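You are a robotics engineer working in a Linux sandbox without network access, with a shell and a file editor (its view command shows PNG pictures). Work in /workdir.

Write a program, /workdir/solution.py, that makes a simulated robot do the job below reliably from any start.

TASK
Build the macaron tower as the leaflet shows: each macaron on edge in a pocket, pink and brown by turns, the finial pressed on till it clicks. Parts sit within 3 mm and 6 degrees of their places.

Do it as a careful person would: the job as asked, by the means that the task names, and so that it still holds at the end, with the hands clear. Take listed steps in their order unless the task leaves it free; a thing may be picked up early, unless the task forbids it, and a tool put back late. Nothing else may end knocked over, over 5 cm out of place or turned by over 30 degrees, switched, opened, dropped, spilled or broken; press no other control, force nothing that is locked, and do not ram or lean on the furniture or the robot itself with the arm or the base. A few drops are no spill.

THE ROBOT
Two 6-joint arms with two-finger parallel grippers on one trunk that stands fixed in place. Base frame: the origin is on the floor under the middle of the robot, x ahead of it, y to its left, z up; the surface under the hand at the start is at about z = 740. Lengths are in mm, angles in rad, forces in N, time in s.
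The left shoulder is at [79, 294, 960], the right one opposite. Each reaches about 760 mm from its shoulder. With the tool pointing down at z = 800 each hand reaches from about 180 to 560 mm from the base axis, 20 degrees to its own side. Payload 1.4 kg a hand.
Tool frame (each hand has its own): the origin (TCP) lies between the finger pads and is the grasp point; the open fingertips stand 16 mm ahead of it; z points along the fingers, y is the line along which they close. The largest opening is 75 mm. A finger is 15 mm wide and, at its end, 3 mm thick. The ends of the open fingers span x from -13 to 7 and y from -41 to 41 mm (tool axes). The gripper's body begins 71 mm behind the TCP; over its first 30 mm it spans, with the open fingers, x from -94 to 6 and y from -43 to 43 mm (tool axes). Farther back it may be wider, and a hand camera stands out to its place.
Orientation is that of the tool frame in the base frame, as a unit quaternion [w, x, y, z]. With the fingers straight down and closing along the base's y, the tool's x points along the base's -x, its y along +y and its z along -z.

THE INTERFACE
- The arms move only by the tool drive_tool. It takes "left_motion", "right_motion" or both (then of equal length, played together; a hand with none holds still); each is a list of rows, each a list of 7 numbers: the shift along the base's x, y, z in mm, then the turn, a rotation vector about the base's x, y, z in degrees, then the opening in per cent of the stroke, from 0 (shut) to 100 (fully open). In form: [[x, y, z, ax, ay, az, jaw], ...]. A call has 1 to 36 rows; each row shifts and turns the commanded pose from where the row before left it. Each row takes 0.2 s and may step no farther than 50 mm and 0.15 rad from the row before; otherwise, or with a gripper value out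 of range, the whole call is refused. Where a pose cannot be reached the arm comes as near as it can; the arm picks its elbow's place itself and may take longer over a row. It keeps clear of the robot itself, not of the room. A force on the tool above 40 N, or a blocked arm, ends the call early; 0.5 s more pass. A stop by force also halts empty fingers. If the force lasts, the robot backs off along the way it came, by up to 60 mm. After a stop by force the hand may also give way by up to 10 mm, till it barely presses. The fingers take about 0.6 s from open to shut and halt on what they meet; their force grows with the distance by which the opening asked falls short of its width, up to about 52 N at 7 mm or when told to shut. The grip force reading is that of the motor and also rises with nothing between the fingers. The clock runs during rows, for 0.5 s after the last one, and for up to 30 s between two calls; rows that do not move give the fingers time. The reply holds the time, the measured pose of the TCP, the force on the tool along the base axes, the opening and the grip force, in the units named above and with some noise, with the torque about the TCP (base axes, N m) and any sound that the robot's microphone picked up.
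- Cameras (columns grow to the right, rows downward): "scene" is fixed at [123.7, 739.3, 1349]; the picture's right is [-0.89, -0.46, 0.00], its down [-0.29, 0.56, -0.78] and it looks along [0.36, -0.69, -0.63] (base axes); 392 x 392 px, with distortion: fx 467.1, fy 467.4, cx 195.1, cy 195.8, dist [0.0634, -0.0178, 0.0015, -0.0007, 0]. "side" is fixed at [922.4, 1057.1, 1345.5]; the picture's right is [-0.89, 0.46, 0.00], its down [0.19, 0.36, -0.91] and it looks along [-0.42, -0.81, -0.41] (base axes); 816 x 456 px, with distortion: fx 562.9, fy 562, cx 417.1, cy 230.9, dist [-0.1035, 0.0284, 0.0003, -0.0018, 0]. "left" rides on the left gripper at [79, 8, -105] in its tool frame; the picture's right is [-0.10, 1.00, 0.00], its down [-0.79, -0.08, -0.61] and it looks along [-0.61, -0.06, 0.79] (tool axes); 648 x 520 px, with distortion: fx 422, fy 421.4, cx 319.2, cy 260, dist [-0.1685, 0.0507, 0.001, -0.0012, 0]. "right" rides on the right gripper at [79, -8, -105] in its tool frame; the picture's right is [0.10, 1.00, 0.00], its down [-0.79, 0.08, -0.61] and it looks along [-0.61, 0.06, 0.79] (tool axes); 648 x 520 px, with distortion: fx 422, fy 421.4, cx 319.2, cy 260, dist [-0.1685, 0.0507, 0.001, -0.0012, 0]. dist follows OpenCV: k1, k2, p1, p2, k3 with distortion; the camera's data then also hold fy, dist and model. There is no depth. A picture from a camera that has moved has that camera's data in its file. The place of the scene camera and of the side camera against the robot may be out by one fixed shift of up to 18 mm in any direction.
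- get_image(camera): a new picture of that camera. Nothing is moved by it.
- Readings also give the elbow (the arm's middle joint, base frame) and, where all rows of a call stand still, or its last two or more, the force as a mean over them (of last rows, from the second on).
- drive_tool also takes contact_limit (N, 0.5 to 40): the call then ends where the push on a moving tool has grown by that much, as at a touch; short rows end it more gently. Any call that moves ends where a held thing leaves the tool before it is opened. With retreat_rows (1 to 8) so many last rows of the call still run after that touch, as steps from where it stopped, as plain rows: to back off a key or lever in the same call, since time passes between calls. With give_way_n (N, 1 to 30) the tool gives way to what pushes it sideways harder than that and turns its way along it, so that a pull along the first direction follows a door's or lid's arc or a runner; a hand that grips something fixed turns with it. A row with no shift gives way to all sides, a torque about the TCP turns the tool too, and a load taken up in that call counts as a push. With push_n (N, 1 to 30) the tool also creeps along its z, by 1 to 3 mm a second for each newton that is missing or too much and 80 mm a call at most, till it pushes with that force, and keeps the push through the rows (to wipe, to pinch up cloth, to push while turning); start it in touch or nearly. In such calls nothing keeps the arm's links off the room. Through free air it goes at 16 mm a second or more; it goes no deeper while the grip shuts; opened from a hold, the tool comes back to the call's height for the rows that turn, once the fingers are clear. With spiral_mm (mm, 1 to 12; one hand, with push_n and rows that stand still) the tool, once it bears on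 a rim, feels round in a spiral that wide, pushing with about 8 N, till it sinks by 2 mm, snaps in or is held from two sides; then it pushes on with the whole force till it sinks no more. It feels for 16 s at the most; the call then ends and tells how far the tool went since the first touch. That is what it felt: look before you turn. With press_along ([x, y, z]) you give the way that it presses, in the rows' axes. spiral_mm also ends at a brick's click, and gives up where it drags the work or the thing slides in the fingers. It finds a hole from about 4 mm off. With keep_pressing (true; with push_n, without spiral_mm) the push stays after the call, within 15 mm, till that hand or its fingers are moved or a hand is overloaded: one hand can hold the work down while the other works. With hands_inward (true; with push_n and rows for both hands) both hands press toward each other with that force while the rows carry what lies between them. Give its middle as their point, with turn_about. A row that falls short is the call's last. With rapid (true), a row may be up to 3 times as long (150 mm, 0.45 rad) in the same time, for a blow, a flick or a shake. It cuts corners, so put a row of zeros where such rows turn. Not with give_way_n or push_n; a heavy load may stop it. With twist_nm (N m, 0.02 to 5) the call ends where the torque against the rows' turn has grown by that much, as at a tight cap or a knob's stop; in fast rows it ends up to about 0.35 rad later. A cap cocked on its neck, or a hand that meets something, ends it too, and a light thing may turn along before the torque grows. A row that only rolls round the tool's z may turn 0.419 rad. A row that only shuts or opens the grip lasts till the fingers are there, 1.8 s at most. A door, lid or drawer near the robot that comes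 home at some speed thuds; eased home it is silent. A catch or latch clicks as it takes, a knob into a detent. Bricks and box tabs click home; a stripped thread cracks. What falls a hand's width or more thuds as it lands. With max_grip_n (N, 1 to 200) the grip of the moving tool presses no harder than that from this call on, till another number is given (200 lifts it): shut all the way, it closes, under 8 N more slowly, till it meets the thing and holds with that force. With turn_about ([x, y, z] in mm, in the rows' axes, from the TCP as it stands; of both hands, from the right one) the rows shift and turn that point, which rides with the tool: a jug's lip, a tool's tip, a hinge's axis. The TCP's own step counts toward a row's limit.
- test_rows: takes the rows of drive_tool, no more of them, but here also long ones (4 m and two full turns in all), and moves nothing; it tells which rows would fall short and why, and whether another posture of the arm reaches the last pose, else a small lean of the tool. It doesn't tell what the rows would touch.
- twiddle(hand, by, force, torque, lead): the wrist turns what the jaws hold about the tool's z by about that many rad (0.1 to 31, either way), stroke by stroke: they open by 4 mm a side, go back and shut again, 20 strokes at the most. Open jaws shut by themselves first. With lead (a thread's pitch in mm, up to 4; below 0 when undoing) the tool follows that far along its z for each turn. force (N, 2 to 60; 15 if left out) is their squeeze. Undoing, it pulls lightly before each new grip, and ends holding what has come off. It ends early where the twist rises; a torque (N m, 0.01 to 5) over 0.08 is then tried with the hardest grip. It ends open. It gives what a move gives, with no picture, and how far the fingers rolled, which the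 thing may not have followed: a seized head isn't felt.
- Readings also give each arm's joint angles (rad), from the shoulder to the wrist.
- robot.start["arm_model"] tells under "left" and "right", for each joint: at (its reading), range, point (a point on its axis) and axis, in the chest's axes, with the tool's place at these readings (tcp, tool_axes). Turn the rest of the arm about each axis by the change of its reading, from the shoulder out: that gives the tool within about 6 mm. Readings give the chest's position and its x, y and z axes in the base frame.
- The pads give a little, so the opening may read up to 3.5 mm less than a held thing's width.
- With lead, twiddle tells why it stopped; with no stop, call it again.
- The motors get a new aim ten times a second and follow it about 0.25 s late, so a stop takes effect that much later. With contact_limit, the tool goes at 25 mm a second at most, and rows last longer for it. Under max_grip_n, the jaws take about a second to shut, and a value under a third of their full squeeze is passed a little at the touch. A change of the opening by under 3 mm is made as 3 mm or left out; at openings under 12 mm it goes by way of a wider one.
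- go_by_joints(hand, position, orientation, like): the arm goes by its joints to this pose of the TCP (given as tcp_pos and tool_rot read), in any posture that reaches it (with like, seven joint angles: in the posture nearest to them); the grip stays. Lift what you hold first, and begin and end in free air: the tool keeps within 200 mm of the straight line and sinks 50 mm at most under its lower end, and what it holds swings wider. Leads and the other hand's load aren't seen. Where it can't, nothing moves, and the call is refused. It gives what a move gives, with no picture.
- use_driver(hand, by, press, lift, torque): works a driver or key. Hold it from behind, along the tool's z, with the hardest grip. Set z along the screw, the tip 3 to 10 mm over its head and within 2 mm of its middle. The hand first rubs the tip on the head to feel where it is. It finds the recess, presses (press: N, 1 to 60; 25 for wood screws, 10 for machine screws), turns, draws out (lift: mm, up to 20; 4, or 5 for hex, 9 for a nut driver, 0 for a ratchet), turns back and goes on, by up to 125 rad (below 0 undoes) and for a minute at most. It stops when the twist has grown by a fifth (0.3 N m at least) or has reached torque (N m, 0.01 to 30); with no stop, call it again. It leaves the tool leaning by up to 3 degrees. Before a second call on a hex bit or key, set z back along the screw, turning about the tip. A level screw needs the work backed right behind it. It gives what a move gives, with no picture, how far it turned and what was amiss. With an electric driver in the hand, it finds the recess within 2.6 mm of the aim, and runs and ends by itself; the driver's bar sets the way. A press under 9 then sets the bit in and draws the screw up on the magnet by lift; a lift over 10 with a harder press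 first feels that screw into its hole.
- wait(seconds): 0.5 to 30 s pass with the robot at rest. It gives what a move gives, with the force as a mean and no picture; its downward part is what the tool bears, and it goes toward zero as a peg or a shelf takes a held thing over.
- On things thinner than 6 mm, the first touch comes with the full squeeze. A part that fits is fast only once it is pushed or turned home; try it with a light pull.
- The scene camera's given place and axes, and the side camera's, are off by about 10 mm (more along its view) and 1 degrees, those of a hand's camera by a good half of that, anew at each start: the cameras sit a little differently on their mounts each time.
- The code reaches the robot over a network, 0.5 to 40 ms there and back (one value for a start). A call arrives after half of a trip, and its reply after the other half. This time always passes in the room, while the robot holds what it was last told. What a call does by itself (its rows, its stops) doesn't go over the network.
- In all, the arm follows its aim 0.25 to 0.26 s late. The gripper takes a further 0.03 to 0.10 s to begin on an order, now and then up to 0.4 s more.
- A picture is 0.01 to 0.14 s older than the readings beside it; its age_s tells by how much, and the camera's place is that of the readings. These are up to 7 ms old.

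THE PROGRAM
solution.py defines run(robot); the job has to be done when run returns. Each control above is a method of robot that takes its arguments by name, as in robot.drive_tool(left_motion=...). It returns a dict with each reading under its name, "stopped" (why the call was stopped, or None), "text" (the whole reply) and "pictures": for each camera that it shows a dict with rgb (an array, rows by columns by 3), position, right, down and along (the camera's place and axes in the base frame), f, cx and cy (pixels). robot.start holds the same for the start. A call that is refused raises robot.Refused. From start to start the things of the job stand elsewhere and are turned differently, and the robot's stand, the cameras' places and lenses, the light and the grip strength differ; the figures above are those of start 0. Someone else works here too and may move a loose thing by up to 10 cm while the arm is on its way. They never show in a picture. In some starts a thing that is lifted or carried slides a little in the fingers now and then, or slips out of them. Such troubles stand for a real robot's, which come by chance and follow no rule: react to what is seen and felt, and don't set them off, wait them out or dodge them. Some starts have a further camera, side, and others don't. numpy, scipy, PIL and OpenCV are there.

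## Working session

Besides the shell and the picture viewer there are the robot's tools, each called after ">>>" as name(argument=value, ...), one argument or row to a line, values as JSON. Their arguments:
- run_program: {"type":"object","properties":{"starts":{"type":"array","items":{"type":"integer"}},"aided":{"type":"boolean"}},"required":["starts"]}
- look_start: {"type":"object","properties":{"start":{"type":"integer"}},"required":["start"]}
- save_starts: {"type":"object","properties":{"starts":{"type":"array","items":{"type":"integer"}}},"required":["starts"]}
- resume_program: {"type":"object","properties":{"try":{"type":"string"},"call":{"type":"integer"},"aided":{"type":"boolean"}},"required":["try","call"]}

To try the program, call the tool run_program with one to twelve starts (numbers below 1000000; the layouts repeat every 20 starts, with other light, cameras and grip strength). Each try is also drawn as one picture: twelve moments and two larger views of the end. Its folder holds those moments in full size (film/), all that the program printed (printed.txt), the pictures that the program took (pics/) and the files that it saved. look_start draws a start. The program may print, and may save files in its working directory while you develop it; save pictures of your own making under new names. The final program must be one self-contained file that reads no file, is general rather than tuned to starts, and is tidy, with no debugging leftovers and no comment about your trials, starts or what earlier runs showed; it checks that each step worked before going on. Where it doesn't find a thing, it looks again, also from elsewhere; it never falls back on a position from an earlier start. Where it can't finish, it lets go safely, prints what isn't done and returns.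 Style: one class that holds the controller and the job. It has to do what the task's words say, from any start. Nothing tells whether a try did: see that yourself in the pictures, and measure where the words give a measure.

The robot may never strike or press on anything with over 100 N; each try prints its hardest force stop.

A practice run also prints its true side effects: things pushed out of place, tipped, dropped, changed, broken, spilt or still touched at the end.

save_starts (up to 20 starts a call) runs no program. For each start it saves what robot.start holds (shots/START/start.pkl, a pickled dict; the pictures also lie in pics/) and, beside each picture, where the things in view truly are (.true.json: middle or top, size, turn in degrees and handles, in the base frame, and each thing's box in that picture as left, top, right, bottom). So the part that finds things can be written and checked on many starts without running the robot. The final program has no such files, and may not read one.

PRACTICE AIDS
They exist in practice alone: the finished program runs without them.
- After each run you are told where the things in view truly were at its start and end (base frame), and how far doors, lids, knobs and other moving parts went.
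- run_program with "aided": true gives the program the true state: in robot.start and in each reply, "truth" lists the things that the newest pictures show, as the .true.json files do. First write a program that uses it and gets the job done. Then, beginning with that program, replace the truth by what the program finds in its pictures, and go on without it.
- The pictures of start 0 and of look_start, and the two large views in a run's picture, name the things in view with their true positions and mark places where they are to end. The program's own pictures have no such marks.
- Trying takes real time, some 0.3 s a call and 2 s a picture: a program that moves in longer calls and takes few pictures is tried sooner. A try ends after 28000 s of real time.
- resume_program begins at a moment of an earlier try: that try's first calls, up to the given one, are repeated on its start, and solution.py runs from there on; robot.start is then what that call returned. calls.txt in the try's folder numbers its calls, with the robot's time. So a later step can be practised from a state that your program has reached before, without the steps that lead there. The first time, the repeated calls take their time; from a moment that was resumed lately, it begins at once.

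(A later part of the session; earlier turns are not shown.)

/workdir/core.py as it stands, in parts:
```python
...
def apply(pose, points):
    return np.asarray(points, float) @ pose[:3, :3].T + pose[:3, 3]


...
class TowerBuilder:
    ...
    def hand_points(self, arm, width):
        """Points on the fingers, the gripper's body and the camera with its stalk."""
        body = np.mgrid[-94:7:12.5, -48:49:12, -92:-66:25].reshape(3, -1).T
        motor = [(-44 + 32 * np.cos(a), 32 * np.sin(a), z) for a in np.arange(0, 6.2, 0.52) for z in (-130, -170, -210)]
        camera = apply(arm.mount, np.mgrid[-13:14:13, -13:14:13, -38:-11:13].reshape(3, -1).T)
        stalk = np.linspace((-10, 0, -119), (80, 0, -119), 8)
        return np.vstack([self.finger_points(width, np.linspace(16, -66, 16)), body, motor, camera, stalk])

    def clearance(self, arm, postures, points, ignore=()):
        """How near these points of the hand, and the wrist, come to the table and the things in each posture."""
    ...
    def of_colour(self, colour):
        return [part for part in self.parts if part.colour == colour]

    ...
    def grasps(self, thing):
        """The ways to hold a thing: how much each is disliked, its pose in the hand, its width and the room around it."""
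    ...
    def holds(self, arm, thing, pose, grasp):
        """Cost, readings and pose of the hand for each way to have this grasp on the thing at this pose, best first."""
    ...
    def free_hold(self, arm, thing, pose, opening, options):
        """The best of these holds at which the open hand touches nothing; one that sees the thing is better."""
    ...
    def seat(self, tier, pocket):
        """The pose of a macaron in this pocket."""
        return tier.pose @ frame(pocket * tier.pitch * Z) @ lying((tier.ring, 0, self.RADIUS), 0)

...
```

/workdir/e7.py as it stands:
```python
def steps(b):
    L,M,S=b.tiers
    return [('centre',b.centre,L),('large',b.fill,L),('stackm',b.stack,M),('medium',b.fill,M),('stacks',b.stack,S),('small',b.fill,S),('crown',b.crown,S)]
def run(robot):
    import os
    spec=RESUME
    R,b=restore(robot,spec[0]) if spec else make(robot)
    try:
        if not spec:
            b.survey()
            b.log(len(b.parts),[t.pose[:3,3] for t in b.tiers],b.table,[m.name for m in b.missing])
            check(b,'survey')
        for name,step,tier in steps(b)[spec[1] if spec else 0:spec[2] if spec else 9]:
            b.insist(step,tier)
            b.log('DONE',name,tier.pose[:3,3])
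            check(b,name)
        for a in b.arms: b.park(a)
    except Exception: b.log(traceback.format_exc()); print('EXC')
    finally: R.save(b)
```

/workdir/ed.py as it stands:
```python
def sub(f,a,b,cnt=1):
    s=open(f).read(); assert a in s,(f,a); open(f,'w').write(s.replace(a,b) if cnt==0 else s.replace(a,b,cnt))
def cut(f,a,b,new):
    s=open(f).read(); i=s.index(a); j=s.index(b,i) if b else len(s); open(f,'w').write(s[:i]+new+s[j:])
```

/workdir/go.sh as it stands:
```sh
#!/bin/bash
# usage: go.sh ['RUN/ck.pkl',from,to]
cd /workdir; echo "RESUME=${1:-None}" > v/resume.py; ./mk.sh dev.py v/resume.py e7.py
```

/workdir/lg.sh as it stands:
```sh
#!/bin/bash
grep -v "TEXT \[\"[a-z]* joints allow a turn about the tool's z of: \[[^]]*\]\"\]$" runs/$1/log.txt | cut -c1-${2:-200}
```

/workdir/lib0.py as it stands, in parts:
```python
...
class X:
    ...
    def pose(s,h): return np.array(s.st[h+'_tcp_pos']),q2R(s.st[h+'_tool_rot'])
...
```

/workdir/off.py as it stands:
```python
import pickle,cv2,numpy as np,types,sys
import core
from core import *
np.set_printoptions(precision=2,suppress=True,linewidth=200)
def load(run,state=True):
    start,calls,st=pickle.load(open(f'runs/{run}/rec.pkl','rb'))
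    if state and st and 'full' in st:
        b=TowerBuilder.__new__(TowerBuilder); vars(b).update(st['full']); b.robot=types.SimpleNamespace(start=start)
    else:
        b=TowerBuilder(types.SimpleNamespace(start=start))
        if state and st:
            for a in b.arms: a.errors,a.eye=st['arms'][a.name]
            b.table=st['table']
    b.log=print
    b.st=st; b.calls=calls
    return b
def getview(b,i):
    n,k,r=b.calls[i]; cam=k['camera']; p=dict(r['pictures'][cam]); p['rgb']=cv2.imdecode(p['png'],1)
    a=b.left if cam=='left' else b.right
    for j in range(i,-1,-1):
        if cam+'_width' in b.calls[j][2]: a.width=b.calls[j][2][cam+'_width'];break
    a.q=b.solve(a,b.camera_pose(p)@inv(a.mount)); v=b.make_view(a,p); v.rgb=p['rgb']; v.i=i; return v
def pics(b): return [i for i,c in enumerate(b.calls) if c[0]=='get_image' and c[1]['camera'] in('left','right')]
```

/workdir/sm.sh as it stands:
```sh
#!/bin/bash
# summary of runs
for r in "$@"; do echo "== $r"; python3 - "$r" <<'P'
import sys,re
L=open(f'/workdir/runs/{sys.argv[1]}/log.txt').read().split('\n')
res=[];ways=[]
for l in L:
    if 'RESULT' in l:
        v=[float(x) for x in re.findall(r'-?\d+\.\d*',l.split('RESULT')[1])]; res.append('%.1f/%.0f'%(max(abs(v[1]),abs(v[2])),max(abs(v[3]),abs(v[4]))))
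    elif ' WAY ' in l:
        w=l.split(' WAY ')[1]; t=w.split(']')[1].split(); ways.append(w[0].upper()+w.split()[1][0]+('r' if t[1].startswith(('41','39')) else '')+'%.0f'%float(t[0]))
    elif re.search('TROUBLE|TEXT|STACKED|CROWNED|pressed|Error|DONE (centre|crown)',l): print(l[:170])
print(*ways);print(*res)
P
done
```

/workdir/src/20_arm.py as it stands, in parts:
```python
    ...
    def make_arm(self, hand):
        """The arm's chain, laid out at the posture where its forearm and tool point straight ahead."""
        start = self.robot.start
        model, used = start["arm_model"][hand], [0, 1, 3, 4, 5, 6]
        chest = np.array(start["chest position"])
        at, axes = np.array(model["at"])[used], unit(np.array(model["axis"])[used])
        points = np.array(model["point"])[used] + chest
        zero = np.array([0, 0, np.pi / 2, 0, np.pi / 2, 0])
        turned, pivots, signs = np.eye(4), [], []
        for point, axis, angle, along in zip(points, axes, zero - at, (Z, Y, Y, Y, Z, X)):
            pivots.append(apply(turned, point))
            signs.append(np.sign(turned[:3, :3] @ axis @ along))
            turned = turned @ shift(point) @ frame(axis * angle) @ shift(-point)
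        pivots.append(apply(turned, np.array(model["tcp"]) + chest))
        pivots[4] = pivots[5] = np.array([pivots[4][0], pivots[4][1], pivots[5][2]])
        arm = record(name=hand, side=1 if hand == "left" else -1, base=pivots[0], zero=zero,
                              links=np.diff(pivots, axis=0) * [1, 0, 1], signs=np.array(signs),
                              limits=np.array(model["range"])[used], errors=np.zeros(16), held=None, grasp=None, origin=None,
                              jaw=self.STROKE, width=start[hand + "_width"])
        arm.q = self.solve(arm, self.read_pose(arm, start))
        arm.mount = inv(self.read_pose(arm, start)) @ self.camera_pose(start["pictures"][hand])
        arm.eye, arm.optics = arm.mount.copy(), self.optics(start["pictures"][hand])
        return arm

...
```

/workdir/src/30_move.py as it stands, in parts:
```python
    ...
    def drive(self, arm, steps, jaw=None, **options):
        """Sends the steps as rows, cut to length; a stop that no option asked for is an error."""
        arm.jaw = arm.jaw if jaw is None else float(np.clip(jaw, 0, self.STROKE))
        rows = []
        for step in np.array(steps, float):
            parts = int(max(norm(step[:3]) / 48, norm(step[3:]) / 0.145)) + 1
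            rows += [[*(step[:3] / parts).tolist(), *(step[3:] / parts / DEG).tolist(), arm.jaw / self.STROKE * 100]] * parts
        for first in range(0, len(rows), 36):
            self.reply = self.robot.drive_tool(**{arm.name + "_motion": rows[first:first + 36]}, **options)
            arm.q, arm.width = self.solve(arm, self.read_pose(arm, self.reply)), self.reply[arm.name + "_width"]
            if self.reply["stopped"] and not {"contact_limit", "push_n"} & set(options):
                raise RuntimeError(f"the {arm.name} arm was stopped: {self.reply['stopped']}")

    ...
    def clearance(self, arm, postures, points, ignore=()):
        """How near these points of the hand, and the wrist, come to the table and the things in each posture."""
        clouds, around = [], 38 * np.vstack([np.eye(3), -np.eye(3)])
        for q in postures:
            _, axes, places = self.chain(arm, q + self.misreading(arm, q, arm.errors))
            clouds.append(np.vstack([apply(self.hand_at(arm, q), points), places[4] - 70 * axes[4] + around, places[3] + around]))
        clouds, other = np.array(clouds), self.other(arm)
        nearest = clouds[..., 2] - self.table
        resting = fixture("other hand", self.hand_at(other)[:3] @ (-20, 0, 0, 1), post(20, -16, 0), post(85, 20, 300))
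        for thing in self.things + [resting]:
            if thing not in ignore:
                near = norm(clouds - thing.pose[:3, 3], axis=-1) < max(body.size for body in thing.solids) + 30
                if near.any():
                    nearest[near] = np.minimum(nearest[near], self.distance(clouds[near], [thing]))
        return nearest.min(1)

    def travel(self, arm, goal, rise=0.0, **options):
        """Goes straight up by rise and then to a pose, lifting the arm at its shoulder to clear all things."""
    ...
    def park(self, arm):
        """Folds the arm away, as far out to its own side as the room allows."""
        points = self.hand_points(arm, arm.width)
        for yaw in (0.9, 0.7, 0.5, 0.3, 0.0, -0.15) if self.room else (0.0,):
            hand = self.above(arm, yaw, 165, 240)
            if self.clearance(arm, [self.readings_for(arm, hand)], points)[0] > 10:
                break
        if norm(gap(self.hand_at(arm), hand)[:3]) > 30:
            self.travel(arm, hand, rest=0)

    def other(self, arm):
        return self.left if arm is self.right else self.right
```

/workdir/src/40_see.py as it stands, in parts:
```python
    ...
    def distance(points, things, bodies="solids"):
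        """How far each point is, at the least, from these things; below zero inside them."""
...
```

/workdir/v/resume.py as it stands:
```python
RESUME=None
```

>>> run_program(
  starts=[14,12,8,13],
)

```text
start 14: the program ran to its end; ended at 6 s after 3 calls; force stops 0; side effects: none; picture: runs/018_start14/film.png
truly, at the start (base frame, mm): large tier middle [362.0, -7.0, 785.0], turned 84.0 degrees; pink macaron middle [234.0, 190.0, 765.0], turned -84.0 degrees; brown macaron middle [289.0, 196.0, 765.0], turned -84.0 degrees; pink macaron middle [227.0, 255.0, 765.0], turned -84.0 degrees; brown macaron middle [282.0, 261.0, 765.0], turned -84.0 degrees; pink macaron middle [220.0, 321.0, 765.0], turned -84.0 degrees; brown macaron middle [275.0, 327.0, 765.0], turned -84.0 degrees; pink macaron middle [212.0, 387.0, 765.0], turned -84.0 degrees; brown macaron middle [268.0, 393.0, 765.0], turned -84.0 degrees; medium tier middle [437.0, 223.0, 774.0], turned 96.0 degrees; green macaron middle [279.0, -306.0, 765.0], turned -92.0 degrees; green macaron middle [282.0, -241.0, 765.0], turned -92.0 degrees; green macaron middle [284.0, -175.0, 765.0], turned -92.0 degrees; green macaron middle [223.0, -304.0, 765.0], turned -92.0 degrees; green macaron middle [226.0, -239.0, 765.0], turned -92.0 degrees; green macaron middle [228.0, -173.0, 765.0], turned -92.0 degrees
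truly, at the end (base frame, mm): large tier middle [362.0, -7.0, 785.0], turned 84.0 degrees; pink macaron middle [234.0, 190.0, 765.0], turned -84.0 degrees; brown macaron middle [289.0, 196.0, 765.0], turned -84.0 degrees; pink macaron middle [227.0, 255.0, 765.0], turned -84.0 degrees; brown macaron middle [282.0, 261.0, 765.0], turned -84.0 degrees; pink macaron middle [220.0, 321.0, 765.0], turned -84.0 degrees; brown macaron middle [275.0, 327.0, 765.0], turned -84.0 degrees; pink macaron middle [212.0, 387.0, 765.0], turned -84.0 degrees; brown macaron middle [268.0, 393.0, 765.0], turned -84.0 degrees; medium tier middle [437.0, 223.0, 774.0], turned 96.0 degrees; green macaron middle [279.0, -306.0, 765.0], turned -92.0 degrees; green macaron middle [282.0, -241.0, 765.0], turned -92.0 degrees; green macaron middle [284.0, -175.0, 765.0], turned -92.0 degrees; green macaron middle [223.0, -304.0, 765.0], turned -92.0 degrees; green macaron middle [226.0, -239.0, 765.0], turned -92.0 degrees; green macaron middle [228.0, -173.0, 765.0], turned -92.0 degrees
EXC

start 12: the program ran to its end; ended at 6 s after 3 calls; force stops 0; side effects: none; picture: runs/018_start12/film.png
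truly, at the start (base frame, mm): large tier middle [394.0, 86.0, 785.0], turned -172.0 degrees; pink macaron middle [211.0, 279.0, 765.0], turned -85.0 degrees; brown macaron middle [267.0, 284.0, 765.0], turned -85.0 degrees; pink macaron middle [206.0, 345.0, 765.0], turned -85.0 degrees; brown macaron middle [261.0, 350.0, 765.0], turned -85.0 degrees; pink macaron middle [200.0, 411.0, 765.0], turned -85.0 degrees; brown macaron middle [256.0, 416.0, 765.0], turned -85.0 degrees; pink macaron middle [194.0, 477.0, 765.0], turned -85.0 degrees; brown macaron middle [250.0, 481.0, 765.0], turned -85.0 degrees; medium tier middle [432.0, 385.0, 774.0], turned -33.0 degrees; green macaron middle [270.0, -223.0, 765.0], turned -92.0 degrees; green macaron middle [273.0, -157.0, 765.0], turned -92.0 degrees; green macaron middle [276.0, -91.0, 765.0], turned -92.0 degrees; green macaron middle [214.0, -221.0, 765.0], turned -92.0 degrees; green macaron middle [217.0, -155.0, 765.0], turned -92.0 degrees; green macaron middle [220.0, -89.0, 765.0], turned -92.0 degrees
truly, at the end (base frame, mm): large tier middle [394.0, 86.0, 785.0], turned -172.0 degrees; pink macaron middle [211.0, 279.0, 765.0], turned -85.0 degrees; brown macaron middle [267.0, 284.0, 765.0], turned -85.0 degrees; pink macaron middle [206.0, 345.0, 765.0], turned -85.0 degrees; brown macaron middle [261.0, 350.0, 765.0], turned -85.0 degrees; pink macaron middle [200.0, 411.0, 765.0], turned -85.0 degrees; brown macaron middle [256.0, 416.0, 765.0], turned -85.0 degrees; pink macaron middle [194.0, 477.0, 765.0], turned -85.0 degrees; brown macaron middle [250.0, 481.0, 765.0], turned -85.0 degrees; medium tier middle [432.0, 385.0, 774.0], turned -33.0 degrees; green macaron middle [270.0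, -223.0, 765.0], turned -92.0 degrees; green macaron middle [273.0, -157.0, 765.0], turned -92.0 degrees; green macaron middle [276.0, -91.0, 765.0], turned -92.0 degrees; green macaron middle [214.0, -221.0, 765.0], turned -92.0 degrees; green macaron middle [217.0, -155.0, 765.0], turned -92.0 degrees; green macaron middle [220.0, -89.0, 765.0], turned -92.0 degrees
EXC

start 8: the program ran to its end; ended at 6 s after 3 calls; force stops 0; side effects: none; picture: runs/018_start8/film.png
truly, at the start (base frame, mm): large tier middle [475.0, 110.0, 785.0], turned -90.0 degrees; pink macaron middle [291.0, 265.0, 765.0], turned -92.0 degrees; brown macaron middle [347.0, 264.0, 765.0], turned -92.0 degrees; pink macaron middle [293.0, 331.0, 765.0], turned -92.0 degrees; brown macaron middle [349.0, 330.0, 765.0], turned -92.0 degrees; pink macaron middle [294.0, 397.0, 765.0], turned -92.0 degrees; brown macaron middle [350.0, 396.0, 765.0], turned -92.0 degrees; pink macaron middle [296.0, 463.0, 765.0], turned -92.0 degrees; brown macaron middle [352.0, 462.0, 765.0], turned -92.0 degrees; medium tier middle [552.0, 339.0, 774.0], turned -112.0 degrees; green macaron middle [383.0, -207.0, 765.0], turned -90.0 degrees; green macaron middle [383.0, -141.0, 765.0], turned -90.0 degrees; green macaron middle [384.0, -75.0, 765.0], turned -90.0 degrees; green macaron middle [327.0, -207.0, 765.0], turned -90.0 degrees; green macaron middle [327.0, -141.0, 765.0], turned -90.0 degrees; green macaron middle [328.0, -75.0, 765.0], turned -90.0 degrees
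truly, at the end (base frame, mm): large tier middle [475.0, 110.0, 785.0], turned -90.0 degrees; pink macaron middle [291.0, 265.0, 765.0], turned -92.0 degrees; brown macaron middle [347.0, 264.0, 765.0], turned -92.0 degrees; pink macaron middle [293.0, 331.0, 765.0], turned -92.0 degrees; brown macaron middle [349.0, 330.0, 765.0], turned -92.0 degrees; pink macaron middle [294.0, 397.0, 765.0], turned -92.0 degrees; brown macaron middle [350.0, 396.0, 765.0], turned -92.0 degrees; pink macaron middle [296.0, 463.0, 765.0], turned -92.0 degrees; brown macaron middle [352.0, 462.0, 765.0], turned -92.0 degrees; medium tier middle [552.0, 339.0, 774.0], turned -112.0 degrees; green macaron middle [383.0, -207.0, 765.0], turned -90.0 degrees; green macaron middle [383.0, -141.0, 765.0], turned -90.0 degrees; green macaron middle [384.0, -75.0, 765.0], turned -90.0 degrees; green macaron middle [327.0, -207.0, 765.0], turned -90.0 degrees; green macaron middle [327.0, -141.0, 765.0], turned -90.0 degrees; green macaron middle [328.0, -75.0, 765.0], turned -90.0 degrees
EXC

start 13: the program ran to its end; ended at 6 s after 3 calls; force stops 0; side effects: none; picture: runs/018_start13/film.png
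truly, at the start (base frame, mm): large tier middle [462.0, -101.0, 785.0], turned -89.0 degrees; pink macaron middle [319.0, 66.0, 765.0], turned -85.0 degrees; brown macaron middle [375.0, 71.0, 765.0], turned -85.0 degrees; pink macaron middle [313.0, 131.0, 765.0], turned -85.0 degrees; brown macaron middle [369.0, 137.0, 765.0], turned -85.0 degrees; pink macaron middle [307.0, 197.0, 765.0], turned -85.0 degrees; brown macaron middle [362.0, 202.0, 765.0], turned -85.0 degrees; pink macaron middle [300.0, 263.0, 765.0], turned -85.0 degrees; brown macaron middle [356.0, 268.0, 765.0], turned -85.0 degrees; medium tier middle [523.0, 158.0, 774.0], turned 161.0 degrees; green macaron middle [347.0, -423.0, 765.0], turned -93.0 degrees; green macaron middle [350.0, -357.0, 765.0], turned -93.0 degrees; green macaron middle [353.0, -291.0, 765.0], turned -93.0 degrees; green macaron middle [291.0, -420.0, 765.0], turned -93.0 degrees; green macaron middle [294.0, -354.0, 765.0], turned -93.0 degrees; green macaron middle [297.0, -288.0, 765.0], turned -93.0 degrees
truly, at the end (base frame, mm): large tier middle [462.0, -101.0, 785.0], turned -89.0 degrees; pink macaron middle [319.0, 66.0, 765.0], turned -85.0 degrees; brown macaron middle [375.0, 71.0, 765.0], turned -85.0 degrees; pink macaron middle [313.0, 131.0, 765.0], turned -85.0 degrees; brown macaron middle [369.0, 137.0, 765.0], turned -85.0 degrees; pink macaron middle [307.0, 197.0, 765.0], turned -85.0 degrees; brown macaron middle [362.0, 202.0, 765.0], turned -85.0 degrees; pink macaron middle [300.0, 263.0, 765.0], turned -85.0 degrees; brown macaron middle [356.0, 268.0, 765.0], turned -85.0 degrees; medium tier middle [523.0, 158.0, 774.0], turned 161.0 degrees; green macaron middle [347.0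, -423.0, 765.0], turned -93.0 degrees; green macaron middle [350.0, -357.0, 765.0], turned -93.0 degrees; green macaron middle [353.0, -291.0, 765.0], turned -93.0 degrees; green macaron middle [291.0, -420.0, 765.0], turned -93.0 degrees; green macaron middle [294.0, -354.0, 765.0], turned -93.0 degrees; green macaron middle [297.0, -288.0, 765.0], turned -93.0 degrees
EXC
```

```bash
cd /workdir && tail -12 runs/018_start14/log.txt | cut -c1-170; cat > replay.py <<'E'
import pickle,sys,os,cv2,importlib.util
class End(BaseException): pass
class Fake:
    class Refused(Exception): pass
    def __init__(s,run):
        s.start,s.calls,_=pickle.load(open(f'/workdir/runs/{run}/rec.pkl','rb')); s.i=0
    def __getattr__(s,n):
        def call(**k):
            if s.i>=len(s.calls) or s.calls[s.i][0]!=n or (n=='get_image' and s.calls[s.i][1]!=k): print('replay ends at',s.i,'of',len(s.calls)); raise End()
            r=dict(s.calls[s.i][2]); s.i+=1
            r['pictures']={c:dict(p,rgb=cv2.imdecode(p['png'],1)) for c,p in r['pictures'].items()}
            return r
        return call
os.makedirs('/tmp/rp',exist_ok=True); os.chdir('/tmp/rp'); sys.path.insert(0,'/workdir'); import solution
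try: solution.run(Fake(sys.argv[1]))
except End: pass
E
```

```text
                     ~~~~~~~~~~~~~~~^^^^^^^^^^^^^^^^^^^^^^^^^^^^^^
  File "solution.py", line 778, in spot_tiers
    fits += [(tier, self.fit_tier(tier, view, poses[best], doubt, 6)) for best in np.argsort(-scores)[:3]]
                    ~~~~~~~~~~~~~^^^^^^^^^^^^^^^^^^^^^^^^^^^^^^^^^^^
  File "solution.py", line 587, in fit_tier
    empty = self.distance(apply(tier.pose, tier.ridges[0]), riders) > 4
                          ~~~~~^^^^^^^^^^^^^^^^^^^^^^^^^^^
  File "solution.py", line 49, in apply
    return np.asarray(points, float) @ pose[:3, :3].T + pose[:3, 3]
                                       ~~~~^^^^^^^^
TypeError: 'NoneType' object is not subscriptable
```

```bash
cd /workdir && python3 - <<'E'
from ed import *
f='src/40_see.py'
sub(f,"        empty = self.distance(apply(tier.pose, tier.ridges[0]), riders) > 4\n","        empty = self.distance(apply(tier.pose if riders else start, tier.ridges[0]), riders) > 4\n")
E
./go.sh; time python3 replay.py 017_start14; tail -n 8 /tmp/rp/log.txt | cut -c1-170
```

```text
replay ends at 67 of 323
[58 p23 143s] took large tier [-0.09 -0.49  0.75  0.1   0.06  0.36] 21.30 57.20
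[62 p24 147s] spot large tier 127 1.00 [329.54  -0.63 767.14]
[62 p24 147s] refit large tier 128 1.00 [ 0. -0. -0.  0.  0.  0.]
[62 p24 147s] DONE centre [329.54  -0.64 767.14]
[62 p24 147s] WAY right pink macaron [218.74 190.95 768.03] 8.18 22.00 [ 1.26  1.07  0.97  0.77  1.47 -0.37] [0.9  0.92 1.18 0.89 1.69 1.06] False False
[64 p25 154s] refit pink macaron 104 1.00 [-2.41  0.42 -0.09 -0.04  0.37 -0.1 ]
[64 p25 154s] TROUBLE the right hand is too far off its work
[64 p25 154s] WAY left pink macaron [198.98 390.6  767.23] 7.76 41.00 [-0.48  0.16  2.59  0.37  1.56 -0.33] [0.68 1.11 0.84 1.15 1.55 0.57] True False
real	0m45.123s
user	0m46.047s
sys	0m0.561s
```

```bash
cd /workdir && cat > t24.py <<'E'
from off import *
import time
def ck(f):
    b=TowerBuilder.__new__(TowerBuilder); vars(b).update(pickle.load(open(f,'rb'))); b.log=print; return b
if __name__=='__main__':
  b=ck('/tmp/rp/ck_centre_62.pkl'); L=b.tiers[0]
  for k in range(8):
    P=b.of_colour(L.colours[k%2]); s=b.seat(L,k); o=[]
    for a in b.arms:
        g=b.grasps(P[0])[0]; H=b.holds(a,P[0],s,g); h=b.free_hold(a,P[0],s,28,H)
        o.append((int(norm((s[:3,3]-a.base)[:2])),len(H),h and round(float(h.cost),1)))
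    print(k,s[:2,3],o)
  for p in b.parts[:8]:
    a=b.left;H=b.holds(a,p,p.pose,g); h=b.free_hold(a,p,p.pose,32,H); print(p.name,p.pose[:3,3],len(H),h and round(h.cost,1),H and b.clearance(a,H[0].postures,b.hand_points(a,32),[p]))
E
python3 t24.py
```

```text
0 [341.34  74.36] [(360, 12, None), (468, 20, 0.3)]
1 [284.86  60.5 ] [(328, 30, None), (424, 10, 0.0)]
2 [254.71  10.75] [(348, 13, None), (366, 12, 0.0)]
3 [268.56 -45.74] [(403, 10, None), (328, 28, 0.1)]
4 [318.3  -75.88] [(456, 9, None), (341, 19, 0.0)]
5 [374.79 -62.03] [(479, 25, None), (394, 11, 0.0)]
6 [404.94 -12.28] [(465, 15, None), (449, 10, 0.2)]
7 [391.08  44.21] [(418, 10, None), (477, 24, 0.2)]
pink macaron [198.98 390.6  767.23] 26 None [-17.17  -1.52]
pink macaron [205.46 324.64 767.57] 26 None [-10.46   2.54]
pink macaron [218.74 190.95 768.03] 25 0.0 [ 6.86 14.6 ]
pink macaron [212.07 258.88 766.72] 26 0.0 [ 5.08 13.43]
brown macaron [268.13 265.11 763.77] 27 0.5 [ 2.32 27.66]
brown macaron [274.14 196.69 766.41] 26 0.0 [ 5.33 12.08]
brown macaron [255.27 396.64 765.17] 27 0.1 [ 3.77 28.  ]
brown macaron [261.81 330.43 765.09] 28 0.2 [ 3.67 28.12]
```

```bash
cd /workdir && python3 - <<'E'
from ed import *
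f='src/30_move.py'
sub(f,"for thing in self.things + [resting]:","for thing in self.things + [resting] * other.parked:")
sub(f,"        rows = []\n","        arm.parked, rows = False, []\n")
sub(f,"            self.travel(arm, hand, rest=0)\n","            self.travel(arm, hand, rest=0)\n        arm.parked = True\n")
sub(f,"        points = self.hand_points(arm, arm.width)\n        for yaw in (0.9","        points = self.hand_points(arm, arm.width)\n        for yaw in (0.9")
sub('src/20_arm.py',"held=None, grasp=None,","parked=False, held=None, grasp=None,")
E
./go.sh; python3 replay.py 017_start14; tail -n 4 /tmp/rp/log.txt | cut -c1-170
```

```text
replay ends at 63 of 323
[62 p24 147s] spot large tier 127 1.00 [329.54  -0.63 767.14]
[62 p24 147s] refit large tier 128 1.00 [ 0. -0. -0.  0.  0.  0.]
[62 p24 147s] DONE centre [329.54  -0.64 767.14]
[62 p24 147s] WAY left brown macaron [274.14 196.69 766.41] 0.44 22.00 [ 0.59  0.32  2.37  0.41  1.57 -0.82] [ 0.94  0.98  1.1   1.02  1.56 -1.52] False False
```

>>> run_program(
  starts=[14,12,8,13],
)

```text
start 14: the program ran to its end; ended at 1005 s after 581 calls; force stops 0; side effects: none; picture: runs/019_start14/film.png
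truly, at the start (base frame, mm): large tier middle [362.0, -7.0, 785.0], turned 84.0 degrees; pink macaron middle [234.0, 190.0, 765.0], turned -84.0 degrees; brown macaron middle [289.0, 196.0, 765.0], turned -84.0 degrees; pink macaron middle [227.0, 255.0, 765.0], turned -84.0 degrees; brown macaron middle [282.0, 261.0, 765.0], turned -84.0 degrees; pink macaron middle [220.0, 321.0, 765.0], turned -84.0 degrees; brown macaron middle [275.0, 327.0, 765.0], turned -84.0 degrees; pink macaron middle [212.0, 387.0, 765.0], turned -84.0 degrees; brown macaron middle [268.0, 393.0, 765.0], turned -84.0 degrees; medium tier middle [437.0, 223.0, 774.0], turned 96.0 degrees; green macaron middle [279.0, -306.0, 765.0], turned -92.0 degrees; green macaron middle [282.0, -241.0, 765.0], turned -92.0 degrees; green macaron middle [284.0, -175.0, 765.0], turned -92.0 degrees; green macaron middle [223.0, -304.0, 765.0], turned -92.0 degrees; green macaron middle [226.0, -239.0, 765.0], turned -92.0 degrees; green macaron middle [228.0, -173.0, 765.0], turned -92.0 degrees
truly, at the end (base frame, mm): large tier middle [351.0, -11.0, 785.0], turned 81.0 degrees; pink macaron middle [425.0, -25.0, 787.0], turned -99.0 degrees; brown macaron middle [395.0, -73.0, 787.0], turned -144.0 degrees; pink macaron middle [341.0, -87.0, 787.0], turned -9.0 degrees; brown macaron middle [305.0, 51.0, 787.0], turned 36.0 degrees; pink macaron middle [363.0, 64.0, 787.0], turned 171.0 degrees; brown macaron middle [290.0, -56.0, 787.0], turned 126.0 degrees; pink macaron middle [275.0, 1.0, 787.0], turned -99.0 degrees; brown macaron middle [414.0, 33.0, 787.0], turned 126.0 degrees; medium tier middle [351.0, -12.0, 852.0], turned -12.0 degrees; green macaron middle [298.0, -29.0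, 843.0], turned -72.0 degrees; green macaron middle [365.0, 44.0, 843.0], turned 168.0 degrees; green macaron middle [404.0, 8.0, 843.0], turned -72.0 degrees; green macaron middle [309.0, 27.0, 843.0], turned 48.0 degrees; green macaron middle [393.0, -48.0, 843.0], turned -132.0 degrees; green macaron middle [341.0, -67.0, 843.0], turned 168.0 degrees
EXC

start 12: the program ran to its end; ended at 463 s after 262 calls; force stops 0; side effects: none; picture: runs/019_start12/film.png
truly, at the start (base frame, mm): large tier middle [394.0, 86.0, 785.0], turned -172.0 degrees; pink macaron middle [211.0, 279.0, 765.0], turned -85.0 degrees; brown macaron middle [267.0, 284.0, 765.0], turned -85.0 degrees; pink macaron middle [206.0, 345.0, 765.0], turned -85.0 degrees; brown macaron middle [261.0, 350.0, 765.0], turned -85.0 degrees; pink macaron middle [200.0, 411.0, 765.0], turned -85.0 degrees; brown macaron middle [256.0, 416.0, 765.0], turned -85.0 degrees; pink macaron middle [194.0, 477.0, 765.0], turned -85.0 degrees; brown macaron middle [250.0, 481.0, 765.0], turned -85.0 degrees; medium tier middle [432.0, 385.0, 774.0], turned -33.0 degrees; green macaron middle [270.0, -223.0, 765.0], turned -92.0 degrees; green macaron middle [273.0, -157.0, 765.0], turned -92.0 degrees; green macaron middle [276.0, -91.0, 765.0], turned -92.0 degrees; green macaron middle [214.0, -221.0, 765.0], turned -92.0 degrees; green macaron middle [217.0, -155.0, 765.0], turned -92.0 degrees; green macaron middle [220.0, -89.0, 765.0], turned -92.0 degrees
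truly, at the end (base frame, mm): large tier middle [336.0, 64.0, 785.0], turned -171.0 degrees; pink macaron middle [349.0, -11.0, 787.0], turned 9.0 degrees; brown macaron middle [380.0, 127.0, 787.0], turned -37.0 degrees; pink macaron middle [260.0, 52.0, 787.0], turned -81.0 degrees; brown macaron middle [291.0, 3.0, 787.0], turned 144.0 degrees; pink macaron middle [410.0, 76.0, 787.0], turned -81.0 degrees; brown macaron middle [276.0, 110.0, 787.0], turned 54.0 degrees; pink macaron middle [326.0, 140.0, 787.0], turned -171.0 degrees; brown macaron middle [397.0, 20.0, 787.0], turned 54.0 degrees; medium tier middle [336.0, 64.0, 852.0], turned -81.0 degrees; green macaron middle [270.0, -223.0, 765.0], turned -92.0 degrees; green macaron middle [273.0, -157.0, 765.0], turned -92.0 degrees; green macaron middle [276.0, -91.0, 765.0], turned -92.0 degrees; green macaron middle [214.0, -221.0, 765.0], turned -92.0 degrees; green macaron middle [217.0, -155.0, 765.0], turned -92.0 degrees; green macaron middle [220.0, -89.0, 765.0], turned -92.0 degrees
EXC

start 8: the program ran to its end; ended at 215 s after 91 calls; force stops 0; side effects: none; picture: runs/019_start8/film.png
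truly, at the start (base frame, mm): large tier middle [475.0, 110.0, 785.0], turned -90.0 degrees; pink macaron middle [291.0, 265.0, 765.0], turned -92.0 degrees; brown macaron middle [347.0, 264.0, 765.0], turned -92.0 degrees; pink macaron middle [293.0, 331.0, 765.0], turned -92.0 degrees; brown macaron middle [349.0, 330.0, 765.0], turned -92.0 degrees; pink macaron middle [294.0, 397.0, 765.0], turned -92.0 degrees; brown macaron middle [350.0, 396.0, 765.0], turned -92.0 degrees; pink macaron middle [296.0, 463.0, 765.0], turned -92.0 degrees; brown macaron middle [352.0, 462.0, 765.0], turned -92.0 degrees; medium tier middle [552.0, 339.0, 774.0], turned -112.0 degrees; green macaron middle [383.0, -207.0, 765.0], turned -90.0 degrees; green macaron middle [383.0, -141.0, 765.0], turned -90.0 degrees; green macaron middle [384.0, -75.0, 765.0], turned -90.0 degrees; green macaron middle [327.0, -207.0, 765.0], turned -90.0 degrees; green macaron middle [327.0, -141.0, 765.0], turned -90.0 degrees; green macaron middle [328.0, -75.0, 765.0], turned -90.0 degrees
truly, at the end (base frame, mm): large tier middle [475.0, 110.0, 785.0], turned -90.0 degrees; pink macaron middle [291.0, 265.0, 765.0], turned -92.0 degrees; brown macaron middle [347.0, 264.0, 765.0], turned -92.0 degrees; pink macaron middle [293.0, 331.0, 765.0], turned -92.0 degrees; brown macaron middle [349.0, 330.0, 765.0], turned -92.0 degrees; pink macaron middle [294.0, 397.0, 765.0], turned -92.0 degrees; brown macaron middle [350.0, 396.0, 765.0], turned -92.0 degrees; pink macaron middle [296.0, 463.0, 765.0], turned -92.0 degrees; brown macaron middle [352.0, 462.0, 765.0], turned -92.0 degrees; medium tier middle [552.0, 339.0, 774.0], turned -112.0 degrees; green macaron middle [383.0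, -207.0, 765.0], turned -90.0 degrees; green macaron middle [383.0, -141.0, 765.0], turned -90.0 degrees; green macaron middle [384.0, -75.0, 765.0], turned -90.0 degrees; green macaron middle [327.0, -207.0, 765.0], turned -90.0 degrees; green macaron middle [327.0, -141.0, 765.0], turned -90.0 degrees; green macaron middle [328.0, -75.0, 765.0], turned -90.0 degrees
EXC

start 13: the program ran to its end; ended at 886 s after 497 calls; force stops 0; side effects: none; picture: runs/019_start13/film.png
truly, at the start (base frame, mm): large tier middle [462.0, -101.0, 785.0], turned -89.0 degrees; pink macaron middle [319.0, 66.0, 765.0], turned -85.0 degrees; brown macaron middle [375.0, 71.0, 765.0], turned -85.0 degrees; pink macaron middle [313.0, 131.0, 765.0], turned -85.0 degrees; brown macaron middle [369.0, 137.0, 765.0], turned -85.0 degrees; pink macaron middle [307.0, 197.0, 765.0], turned -85.0 degrees; brown macaron middle [362.0, 202.0, 765.0], turned -85.0 degrees; pink macaron middle [300.0, 263.0, 765.0], turned -85.0 degrees; brown macaron middle [356.0, 268.0, 765.0], turned -85.0 degrees; medium tier middle [523.0, 158.0, 774.0], turned 161.0 degrees; green macaron middle [347.0, -423.0, 765.0], turned -93.0 degrees; green macaron middle [350.0, -357.0, 765.0], turned -93.0 degrees; green macaron middle [353.0, -291.0, 765.0], turned -93.0 degrees; green macaron middle [291.0, -420.0, 765.0], turned -93.0 degrees; green macaron middle [294.0, -354.0, 765.0], turned -93.0 degrees; green macaron middle [297.0, -288.0, 765.0], turned -93.0 degrees
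truly, at the end (base frame, mm): large tier middle [362.0, -88.0, 785.0], turned -90.0 degrees; pink macaron middle [439.0, -89.0, 787.0], turned -90.0 degrees; brown macaron middle [414.0, -33.0, 787.0], turned 135.0 degrees; pink macaron middle [364.0, -165.0, 787.0], turned 179.0 degrees; brown macaron middle [417.0, -141.0, 787.0], turned -135.0 degrees; pink macaron middle [285.0, -90.0, 787.0], turned -90.0 degrees; brown macaron middle [307.0, -141.0, 787.0], turned -46.0 degrees; pink macaron middle [362.0, -11.0, 787.0], turned 2.0 degrees; brown macaron middle [308.0, -35.0, 787.0], turned -134.0 degrees; medium tier middle [363.0, -88.0, 852.0], turned 118.0 degrees; green macaron middle [313.0, -114.0, 843.0], turned 118.0 degrees; green macaron middle [315.0, -59.0, 843.0], turned 58.0 degrees; green macaron middle [410.0, -117.0, 843.0], turned -122.0 degrees; green macaron middle [413.0, -61.0, 843.0], turned 118.0 degrees; green macaron middle [360.0, -144.0, 843.0], turned -2.0 degrees; green macaron middle [365.0, -32.0, 843.0], turned 178.0 degrees
EXC
```

```bash
cd /workdir; ./sm.sh 019_start{14,12,8,13}
```

```text
== 019_start14
[60 p23 146s] TEXT ["right hand out of reach, approached as far as the arm can: row 1 (row 1: the arm can't take that pose from this posture; short by 0.0 mm and 0.07 rad
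[62 p24 147s] DONE centre [333.9   -8.16 767.41]
[158 p43 290s] TROUBLE the large tier isn't where it was
[264 p62 472s] TEXT ['the left tool went since the first touch: [2.6, 4.1, -11.9]', 'stopped in row 3 (left hand): it sank and bears again, or is held from two sides; the
[264 p62 472s] pressed [ 1.79  3.73 -0.5  -1.11 -1.2  -0.1 ] [3.8, -5.5, 5.8] 20.90
[267 p63 475s] STACKED [-1.58 -2.5   0.64] [ 0.5  -0.17] 0.05
[402 p89 685s] TEXT ['the right tool went since the first touch: [2.5, 3.0, 0.3]']
[402 p89 685s] pressed [ 2.88  2.66  2.61 -1.51  1.33 -0.49] [-1.9, -2.4, 10.5] 20.90
[405 p90 687s] STACKED [-0.31  0.76  3.79] [ 0.71 -0.65] 3.45
[414 p91 706s] TEXT ['stopped in row 9 (right hand): the held thing left the tool; the commanded pose is now the measured one']
[414 p91 706s] TROUBLE the right arm was stopped: stopped in row 9 (right hand): the held thing left the tool; the commanded pose is now the measured one
[458 p101 776s] TROUBLE the yellow macaron doesn't stand in its pocket
[527 p115 908s] TROUBLE the small tier isn't where it was
[581 p125 1005s] TROUBLE no hand can bring a finial to its place
[581 p125 1005s] TROUBLE no hand can bring a finial to its place
[581 p125 1005s] TROUBLE no hand can bring a finial to its place
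[581 p125 1005s] TROUBLE no hand can bring a finial to its place
[581 p125 1005s] TROUBLE no hand can bring a finial to its place
[581 p125 1005s] TROUBLE no hand can bring a finial to its place
[581 p125 1005s] TROUBLE no hand can bring a finial to its place
    raise RuntimeError(f"no hand can bring a {things[0].name} to its place")
RuntimeError: no hand can bring a finial to its place
Rl0 Lb1 Lp1 Lp0 Lpr3 Lpr3 Lpr2 Lb0 Lb0 Lb1 Lm0 Rg0 Rg0 Rg0 Rg0 Rgr2 Rgr3 Rs0 Ry0 Ry0 Ry0 Ryr12 Ryr12 Ryr12 Ry1 Ly0 Ry0
0.8/1 2.6/1 2.2/1 0.7/1 0.1/0 1.6/3 1.1/1 0.5/1 2.1/0 2.0/1 0.8/1 1.3/1 0.3/1 2.1/0 3.9/1 3.1/2 2.4/1 0.4/1
== 019_start12
[61 p24 140s] DONE centre [330.93  59.38 770.76]
[64 p25 147s] TEXT ["left hand out of reach, approached as far as the arm can: row 3 (row 3: the arm would meet the robot's body; short by 4.0 mm and 0.0 rad)"]
[237 p58 429s] TEXT ['the left tool went since the first touch: [1.8, 1.1, 0.2]']
[237 p58 429s] pressed [ 3.28  1.9   0.03 -0.75  0.95  0.79] [-5.0, 1.5, 8.6] 21.10
[240 p59 433s] STACKED [-1.87 -1.94  1.91] [ 0.29 -0.29] 0.76
[242 p59 439s] TEXT ['left hand out of reach, approached as far as the arm can: row 8 (row 8: the arm would meet the other arm; short by 7.0 mm and 0.017 rad)']
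[244 p60 440s] TEXT ['left hand out of reach, approached as far as the arm can: row 1 (row 1: the arm would meet the other arm; short by 4.0 mm and 0.017 rad)']
[244 p60 440s] TROUBLE the left hand is too far off its work
[245 p60 442s] TEXT ['left hand out of reach, approached as far as the arm can: row 1 (row 1: the arm would meet the other arm; short by 6.0 mm and 0.017 rad)']
[247 p61 443s] TEXT ['left hand out of reach, approached as far as the arm can: row 1 (row 1: the arm would meet the other arm; short by 5.0 mm and 0.017 rad)']
[247 p61 443s] TROUBLE the left hand is too far off its work
[248 p61 446s] TEXT ['left hand out of reach, approached as far as the arm can: row 1 (row 1: the arm would meet the other arm; short by 6.0 mm and 0.017 rad)']
[250 p62 448s] TEXT ['left hand out of reach, approached as far as the arm can: row 1 (row 1: the arm would meet the other arm; short by 6.0 mm and 0.017 rad)']
[250 p62 448s] TROUBLE the left hand is too far off its work
[251 p62 450s] TEXT ['left hand out of reach, approached as far as the arm can: row 1 (row 1: the arm would meet the other arm; short by 7.0 mm and 0.017 rad)']
[253 p63 451s] TEXT ['left hand out of reach, approached as far as the arm can: row 1 (row 1: the arm would meet the other arm; short by 6.0 mm and 0.017 rad)']
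[253 p63 451s] TROUBLE the left hand is too far off its work
[254 p63 454s] TEXT ['left hand out of reach, approached as far as the arm can: row 1 (row 1: the arm would meet the other arm; short by 7.0 mm and 0.017 rad)']
[256 p64 455s] TEXT ['left hand out of reach, approached as far as the arm can: row 1 (row 1: the arm would meet the other arm; short by 6.0 mm and 0.017 rad)']
[256 p64 455s] TROUBLE the left hand is too far off its work
[257 p64 458s] TEXT ['left hand out of reach, approached as far as the arm can: row 1 (row 1: the arm would meet the other arm; short by 6.0 mm and 0.017 rad)']
[259 p65 459s] TEXT ['left hand out of reach, approached as far as the arm can: row 1 (row 1: the arm would meet the other arm; short by 6.0 mm and 0.017 rad)']
[259 p65 459s] TROUBLE the left hand is too far off its work
[260 p65 462s] TEXT ['left hand out of reach, approached as far as the arm can: row 1 (row 1: the arm would meet the other arm; short by 6.0 mm and 0.017 rad)']
[262 p66 463s] TEXT ['left hand out of reach, approached as far as the arm can: row 1 (row 1: the arm would meet the other arm; short by 6.0 mm and 0.017 rad)']
[262 p66 463s] TROUBLE the left hand is too far off its work
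    raise RuntimeError(f"the {arm.name} hand is too far off its work")
RuntimeError: the left hand is too far off its work
Ll0 Lp0 Lpr2 Lpr2 Lpr3 Lb0 Lb0 Lb0 Lb0 Lm0 Lg1 Lg0 Lg0 Lg0 Lg0 Lg0 Lg0
2.0/1 0.2/0 0.7/0 1.7/0 0.7/0 1.1/2 0.6/1 3.0/3
== 019_start8
[91 p40 215s] TROUBLE the right arm has no free way
[91 p40 215s] TROUBLE the right arm has no free way
[91 p40 215s] TROUBLE the right arm has no free way
[91 p40 215s] TROUBLE the right arm has no free way
[91 p40 215s] TROUBLE the right arm has no free way
[91 p40 215s] TROUBLE the right arm has no free way
[91 p40 215s] TROUBLE the right arm has no free way
    raise RuntimeError(f"the {arm.name} arm has no free way")
RuntimeError: the right arm has no free way
Ll0 Ll0 Ll0 Ll0 Ll0 Ll0

== 019_start13
[62 p24 152s] DONE centre [358.64 -90.48 768.83]
[84 p29 192s] TROUBLE the brown macaron isn't where it was
[246 p60 459s] TEXT ['the left tool went since the first touch: [1.9, 0.7, 0.0]']
[246 p60 459s] pressed [ 6.45  3.13 -0.86 -0.89 -0.36 -0.04] [-10.2, 3.2, 10.2] 21.00
[249 p61 462s] STACKED [-0.56  3.18  1.28] [-0.33  0.24] -0.37
[389 p87 706s] TEXT ['the right tool went since the first touch: [4.4, 3.4, 1.2]']
[389 p87 706s] pressed [ 7.79  5.89 12.55  1.81 -4.15 -3.41] [-2.2, 0.0, 11.0] 21.00
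[389 p87 706s] TROUBLE the small tier doesn't go onto the peg
[410 p89 764s] TEXT ['the right tool went since the first touch: [-3.1, -0.4, -0.8]']
[410 p89 764s] pressed [-4.97 -0.25 -0.97  0.94 -4.78 -1.45] [-1.8, -4.1, 6.6] 20.80
[413 p90 767s] STACKED [ 0.74 -0.58  0.88] [ 0.55 -0.83] -0.93
[475 p102 858s] TROUBLE the yellow macaron doesn't stand in its pocket
[497 p106 886s] TROUBLE no hand can bring a finial to its place
[497 p106 886s] TROUBLE no hand can bring a finial to its place
[497 p106 886s] TROUBLE no hand can bring a finial to its place
[497 p106 886s] TROUBLE no hand can bring a finial to its place
[497 p106 886s] TROUBLE no hand can bring a finial to its place
[497 p106 886s] TROUBLE no hand can bring a finial to its place
[497 p106 886s] TROUBLE no hand can bring a finial to its place
    raise RuntimeError(f"no hand can bring a {things[0].name} to its place")
RuntimeError: no hand can bring a finial to its place
Rl0 Rb1 Rb3 Rb3 Lb2 Rp0 Rp1 Lp0 Lp0 Lb0 Lm1 Rg0 Rg0 Rg0 Rg0 Rg0 Rg0 Rs12 Rs12 Ry0 Ry0 Ry0 Ry1
1.5/2 0.8/1 2.5/2 2.0/0 1.9/1 2.0/1 1.1/2 1.4/2 0.6/1 1.1/0 1.9/0 0.0/0 1.1/1 0.8/1 3.4/2 0.4/2 5.1/1 1.0/1
```

```bash
cd /workdir
./lg.sh 019_start8 210 | sed -n '11,34p'; ls runs/019_start13/*.pkl runs/019_start14/*.pkl | xargs -n1 basename | tr '\n' ' '
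```

```text
[50 p22 100s] cal [1.19 1.69 1.98 1.97 1.88 0.85 2.7  3.6  1.63 2.31 4.7  1.97 3.14 2.04 2.25 1.45 0.41 1.08 1.61 1.14]
[50 p22 100s] 17 [array([474.45, 104.98, 767.87]), array([556.6 , 332.49, 745.87]), array([ 597.17, -107.18,  745.87])] 741.87 ['finial']
[53 p23 123s] patch gold 343 [ 711.63 -246.75  743.32] [-0.51  0.86  0.01] 108.00 None
[53 p23 123s] patch yellow 435 [752.48  18.33 762.56] [ 0.9   0.43 -0.09] 77.53 None
[53 p23 123s] patch gold 435 [763.22  23.82 755.37] [ 0.97 -0.24 -0.03] 38.12 None
[55 p24 126s] patch yellow 288 [436.96 -79.52 764.77] [ 1.   -0.03  0.01] 108.00 0.99
[55 p24 126s] patch green 299 [380.32 -77.03 764.03] [ 1.   -0.04  0.02] 40.00 None
[55 p24 126s] patch gold 345 [ 712.39 -248.47  744.91] [-0.5   0.86 -0.  ] 118.00 None
[55 p24 126s] patch yellow 468 [750.49  16.58 765.42] [ 0.91  0.42 -0.04] 60.14 None
[55 p24 126s] patch gold 468 [761.61  28.65 751.36] [-0.67  0.74 -0.02] 41.91 None
[58 p25 137s] patch yellow 243 [437.68 -78.96 764.21] [0.95 0.15 0.28] 82.00 0.87
[58 p25 137s] patch yellow 420 [756.27  -1.76 768.15] [-0.93  0.35  0.09] 46.58 None
[58 p25 137s] patch gold 420 [780.1   -5.1  753.17] [ 0.71 -0.7  -0.05] 49.57 None
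[58 p25 137s] patch gold 455 [ 707.89 -245.67  751.01] [-0.52  0.85  0.06] 57.42 None
[61 p26 148s] patch yellow 416 [ 680.19 -239.54  763.83] [0.96 0.24 0.13] 17.73 None
[61 p26 148s] patch gold 416 [ 701.99 -246.61  752.37] [-0.49  0.87  0.03] 50.00 None
[63 p27 152s] patch green 326 [323.21 -74.84 764.07] [ 1.   -0.02 -0.02] 45.00 None
[63 p27 152s] patch green 327 [ 377.98 -142.42  764.39] [ 1.   -0.02 -0.01] 48.00 None
[63 p27 152s] patch green 333 [379.15 -76.48 765.43] [ 1.   -0.02 -0.01] 101.00 0.87
[63 p27 152s] patch yellow 345 [ 433.16 -143.79  766.15] [ 1.   -0.02  0.  ] 109.00 0.95
[63 p27 152s] patch gold 345 [ 435.31 -144.74  757.22] [-0.21 -0.97  0.08] 36.04 0.98
[63 p27 152s] patch yellow 352 [ 431.84 -209.44  765.59] [ 1.   -0.02  0.  ] 65.00 0.93
[63 p27 152s] patch gold 352 [ 435.61 -205.62  760.92] [-0.07 -0.09  0.99] 25.32 0.95
[63 p27 152s] patch yellow 352 [434.85 -77.95 765.91] [ 1.   -0.02  0.  ] 101.00 0.96
ck_centre_62.pkl ck_large_232.pkl ck_medium_375.pkl ck_overm_242.pkl ck_overs_385.pkl ck_overs_406.pkl ck_small_497.pkl ck_stackm_249.pkl ck_stacks_413.pkl ck_survey_50.pkl rec.pkl ck_centre_62.pkl ck_large_250.pkl ck_medium_388.pkl ck_overm_260.pkl ck_overs_398.pkl ck_small_581.pkl ck_stackm_267.pkl ck_stacks_405.pkl ck_survey_50.pkl rec.pkl 
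```

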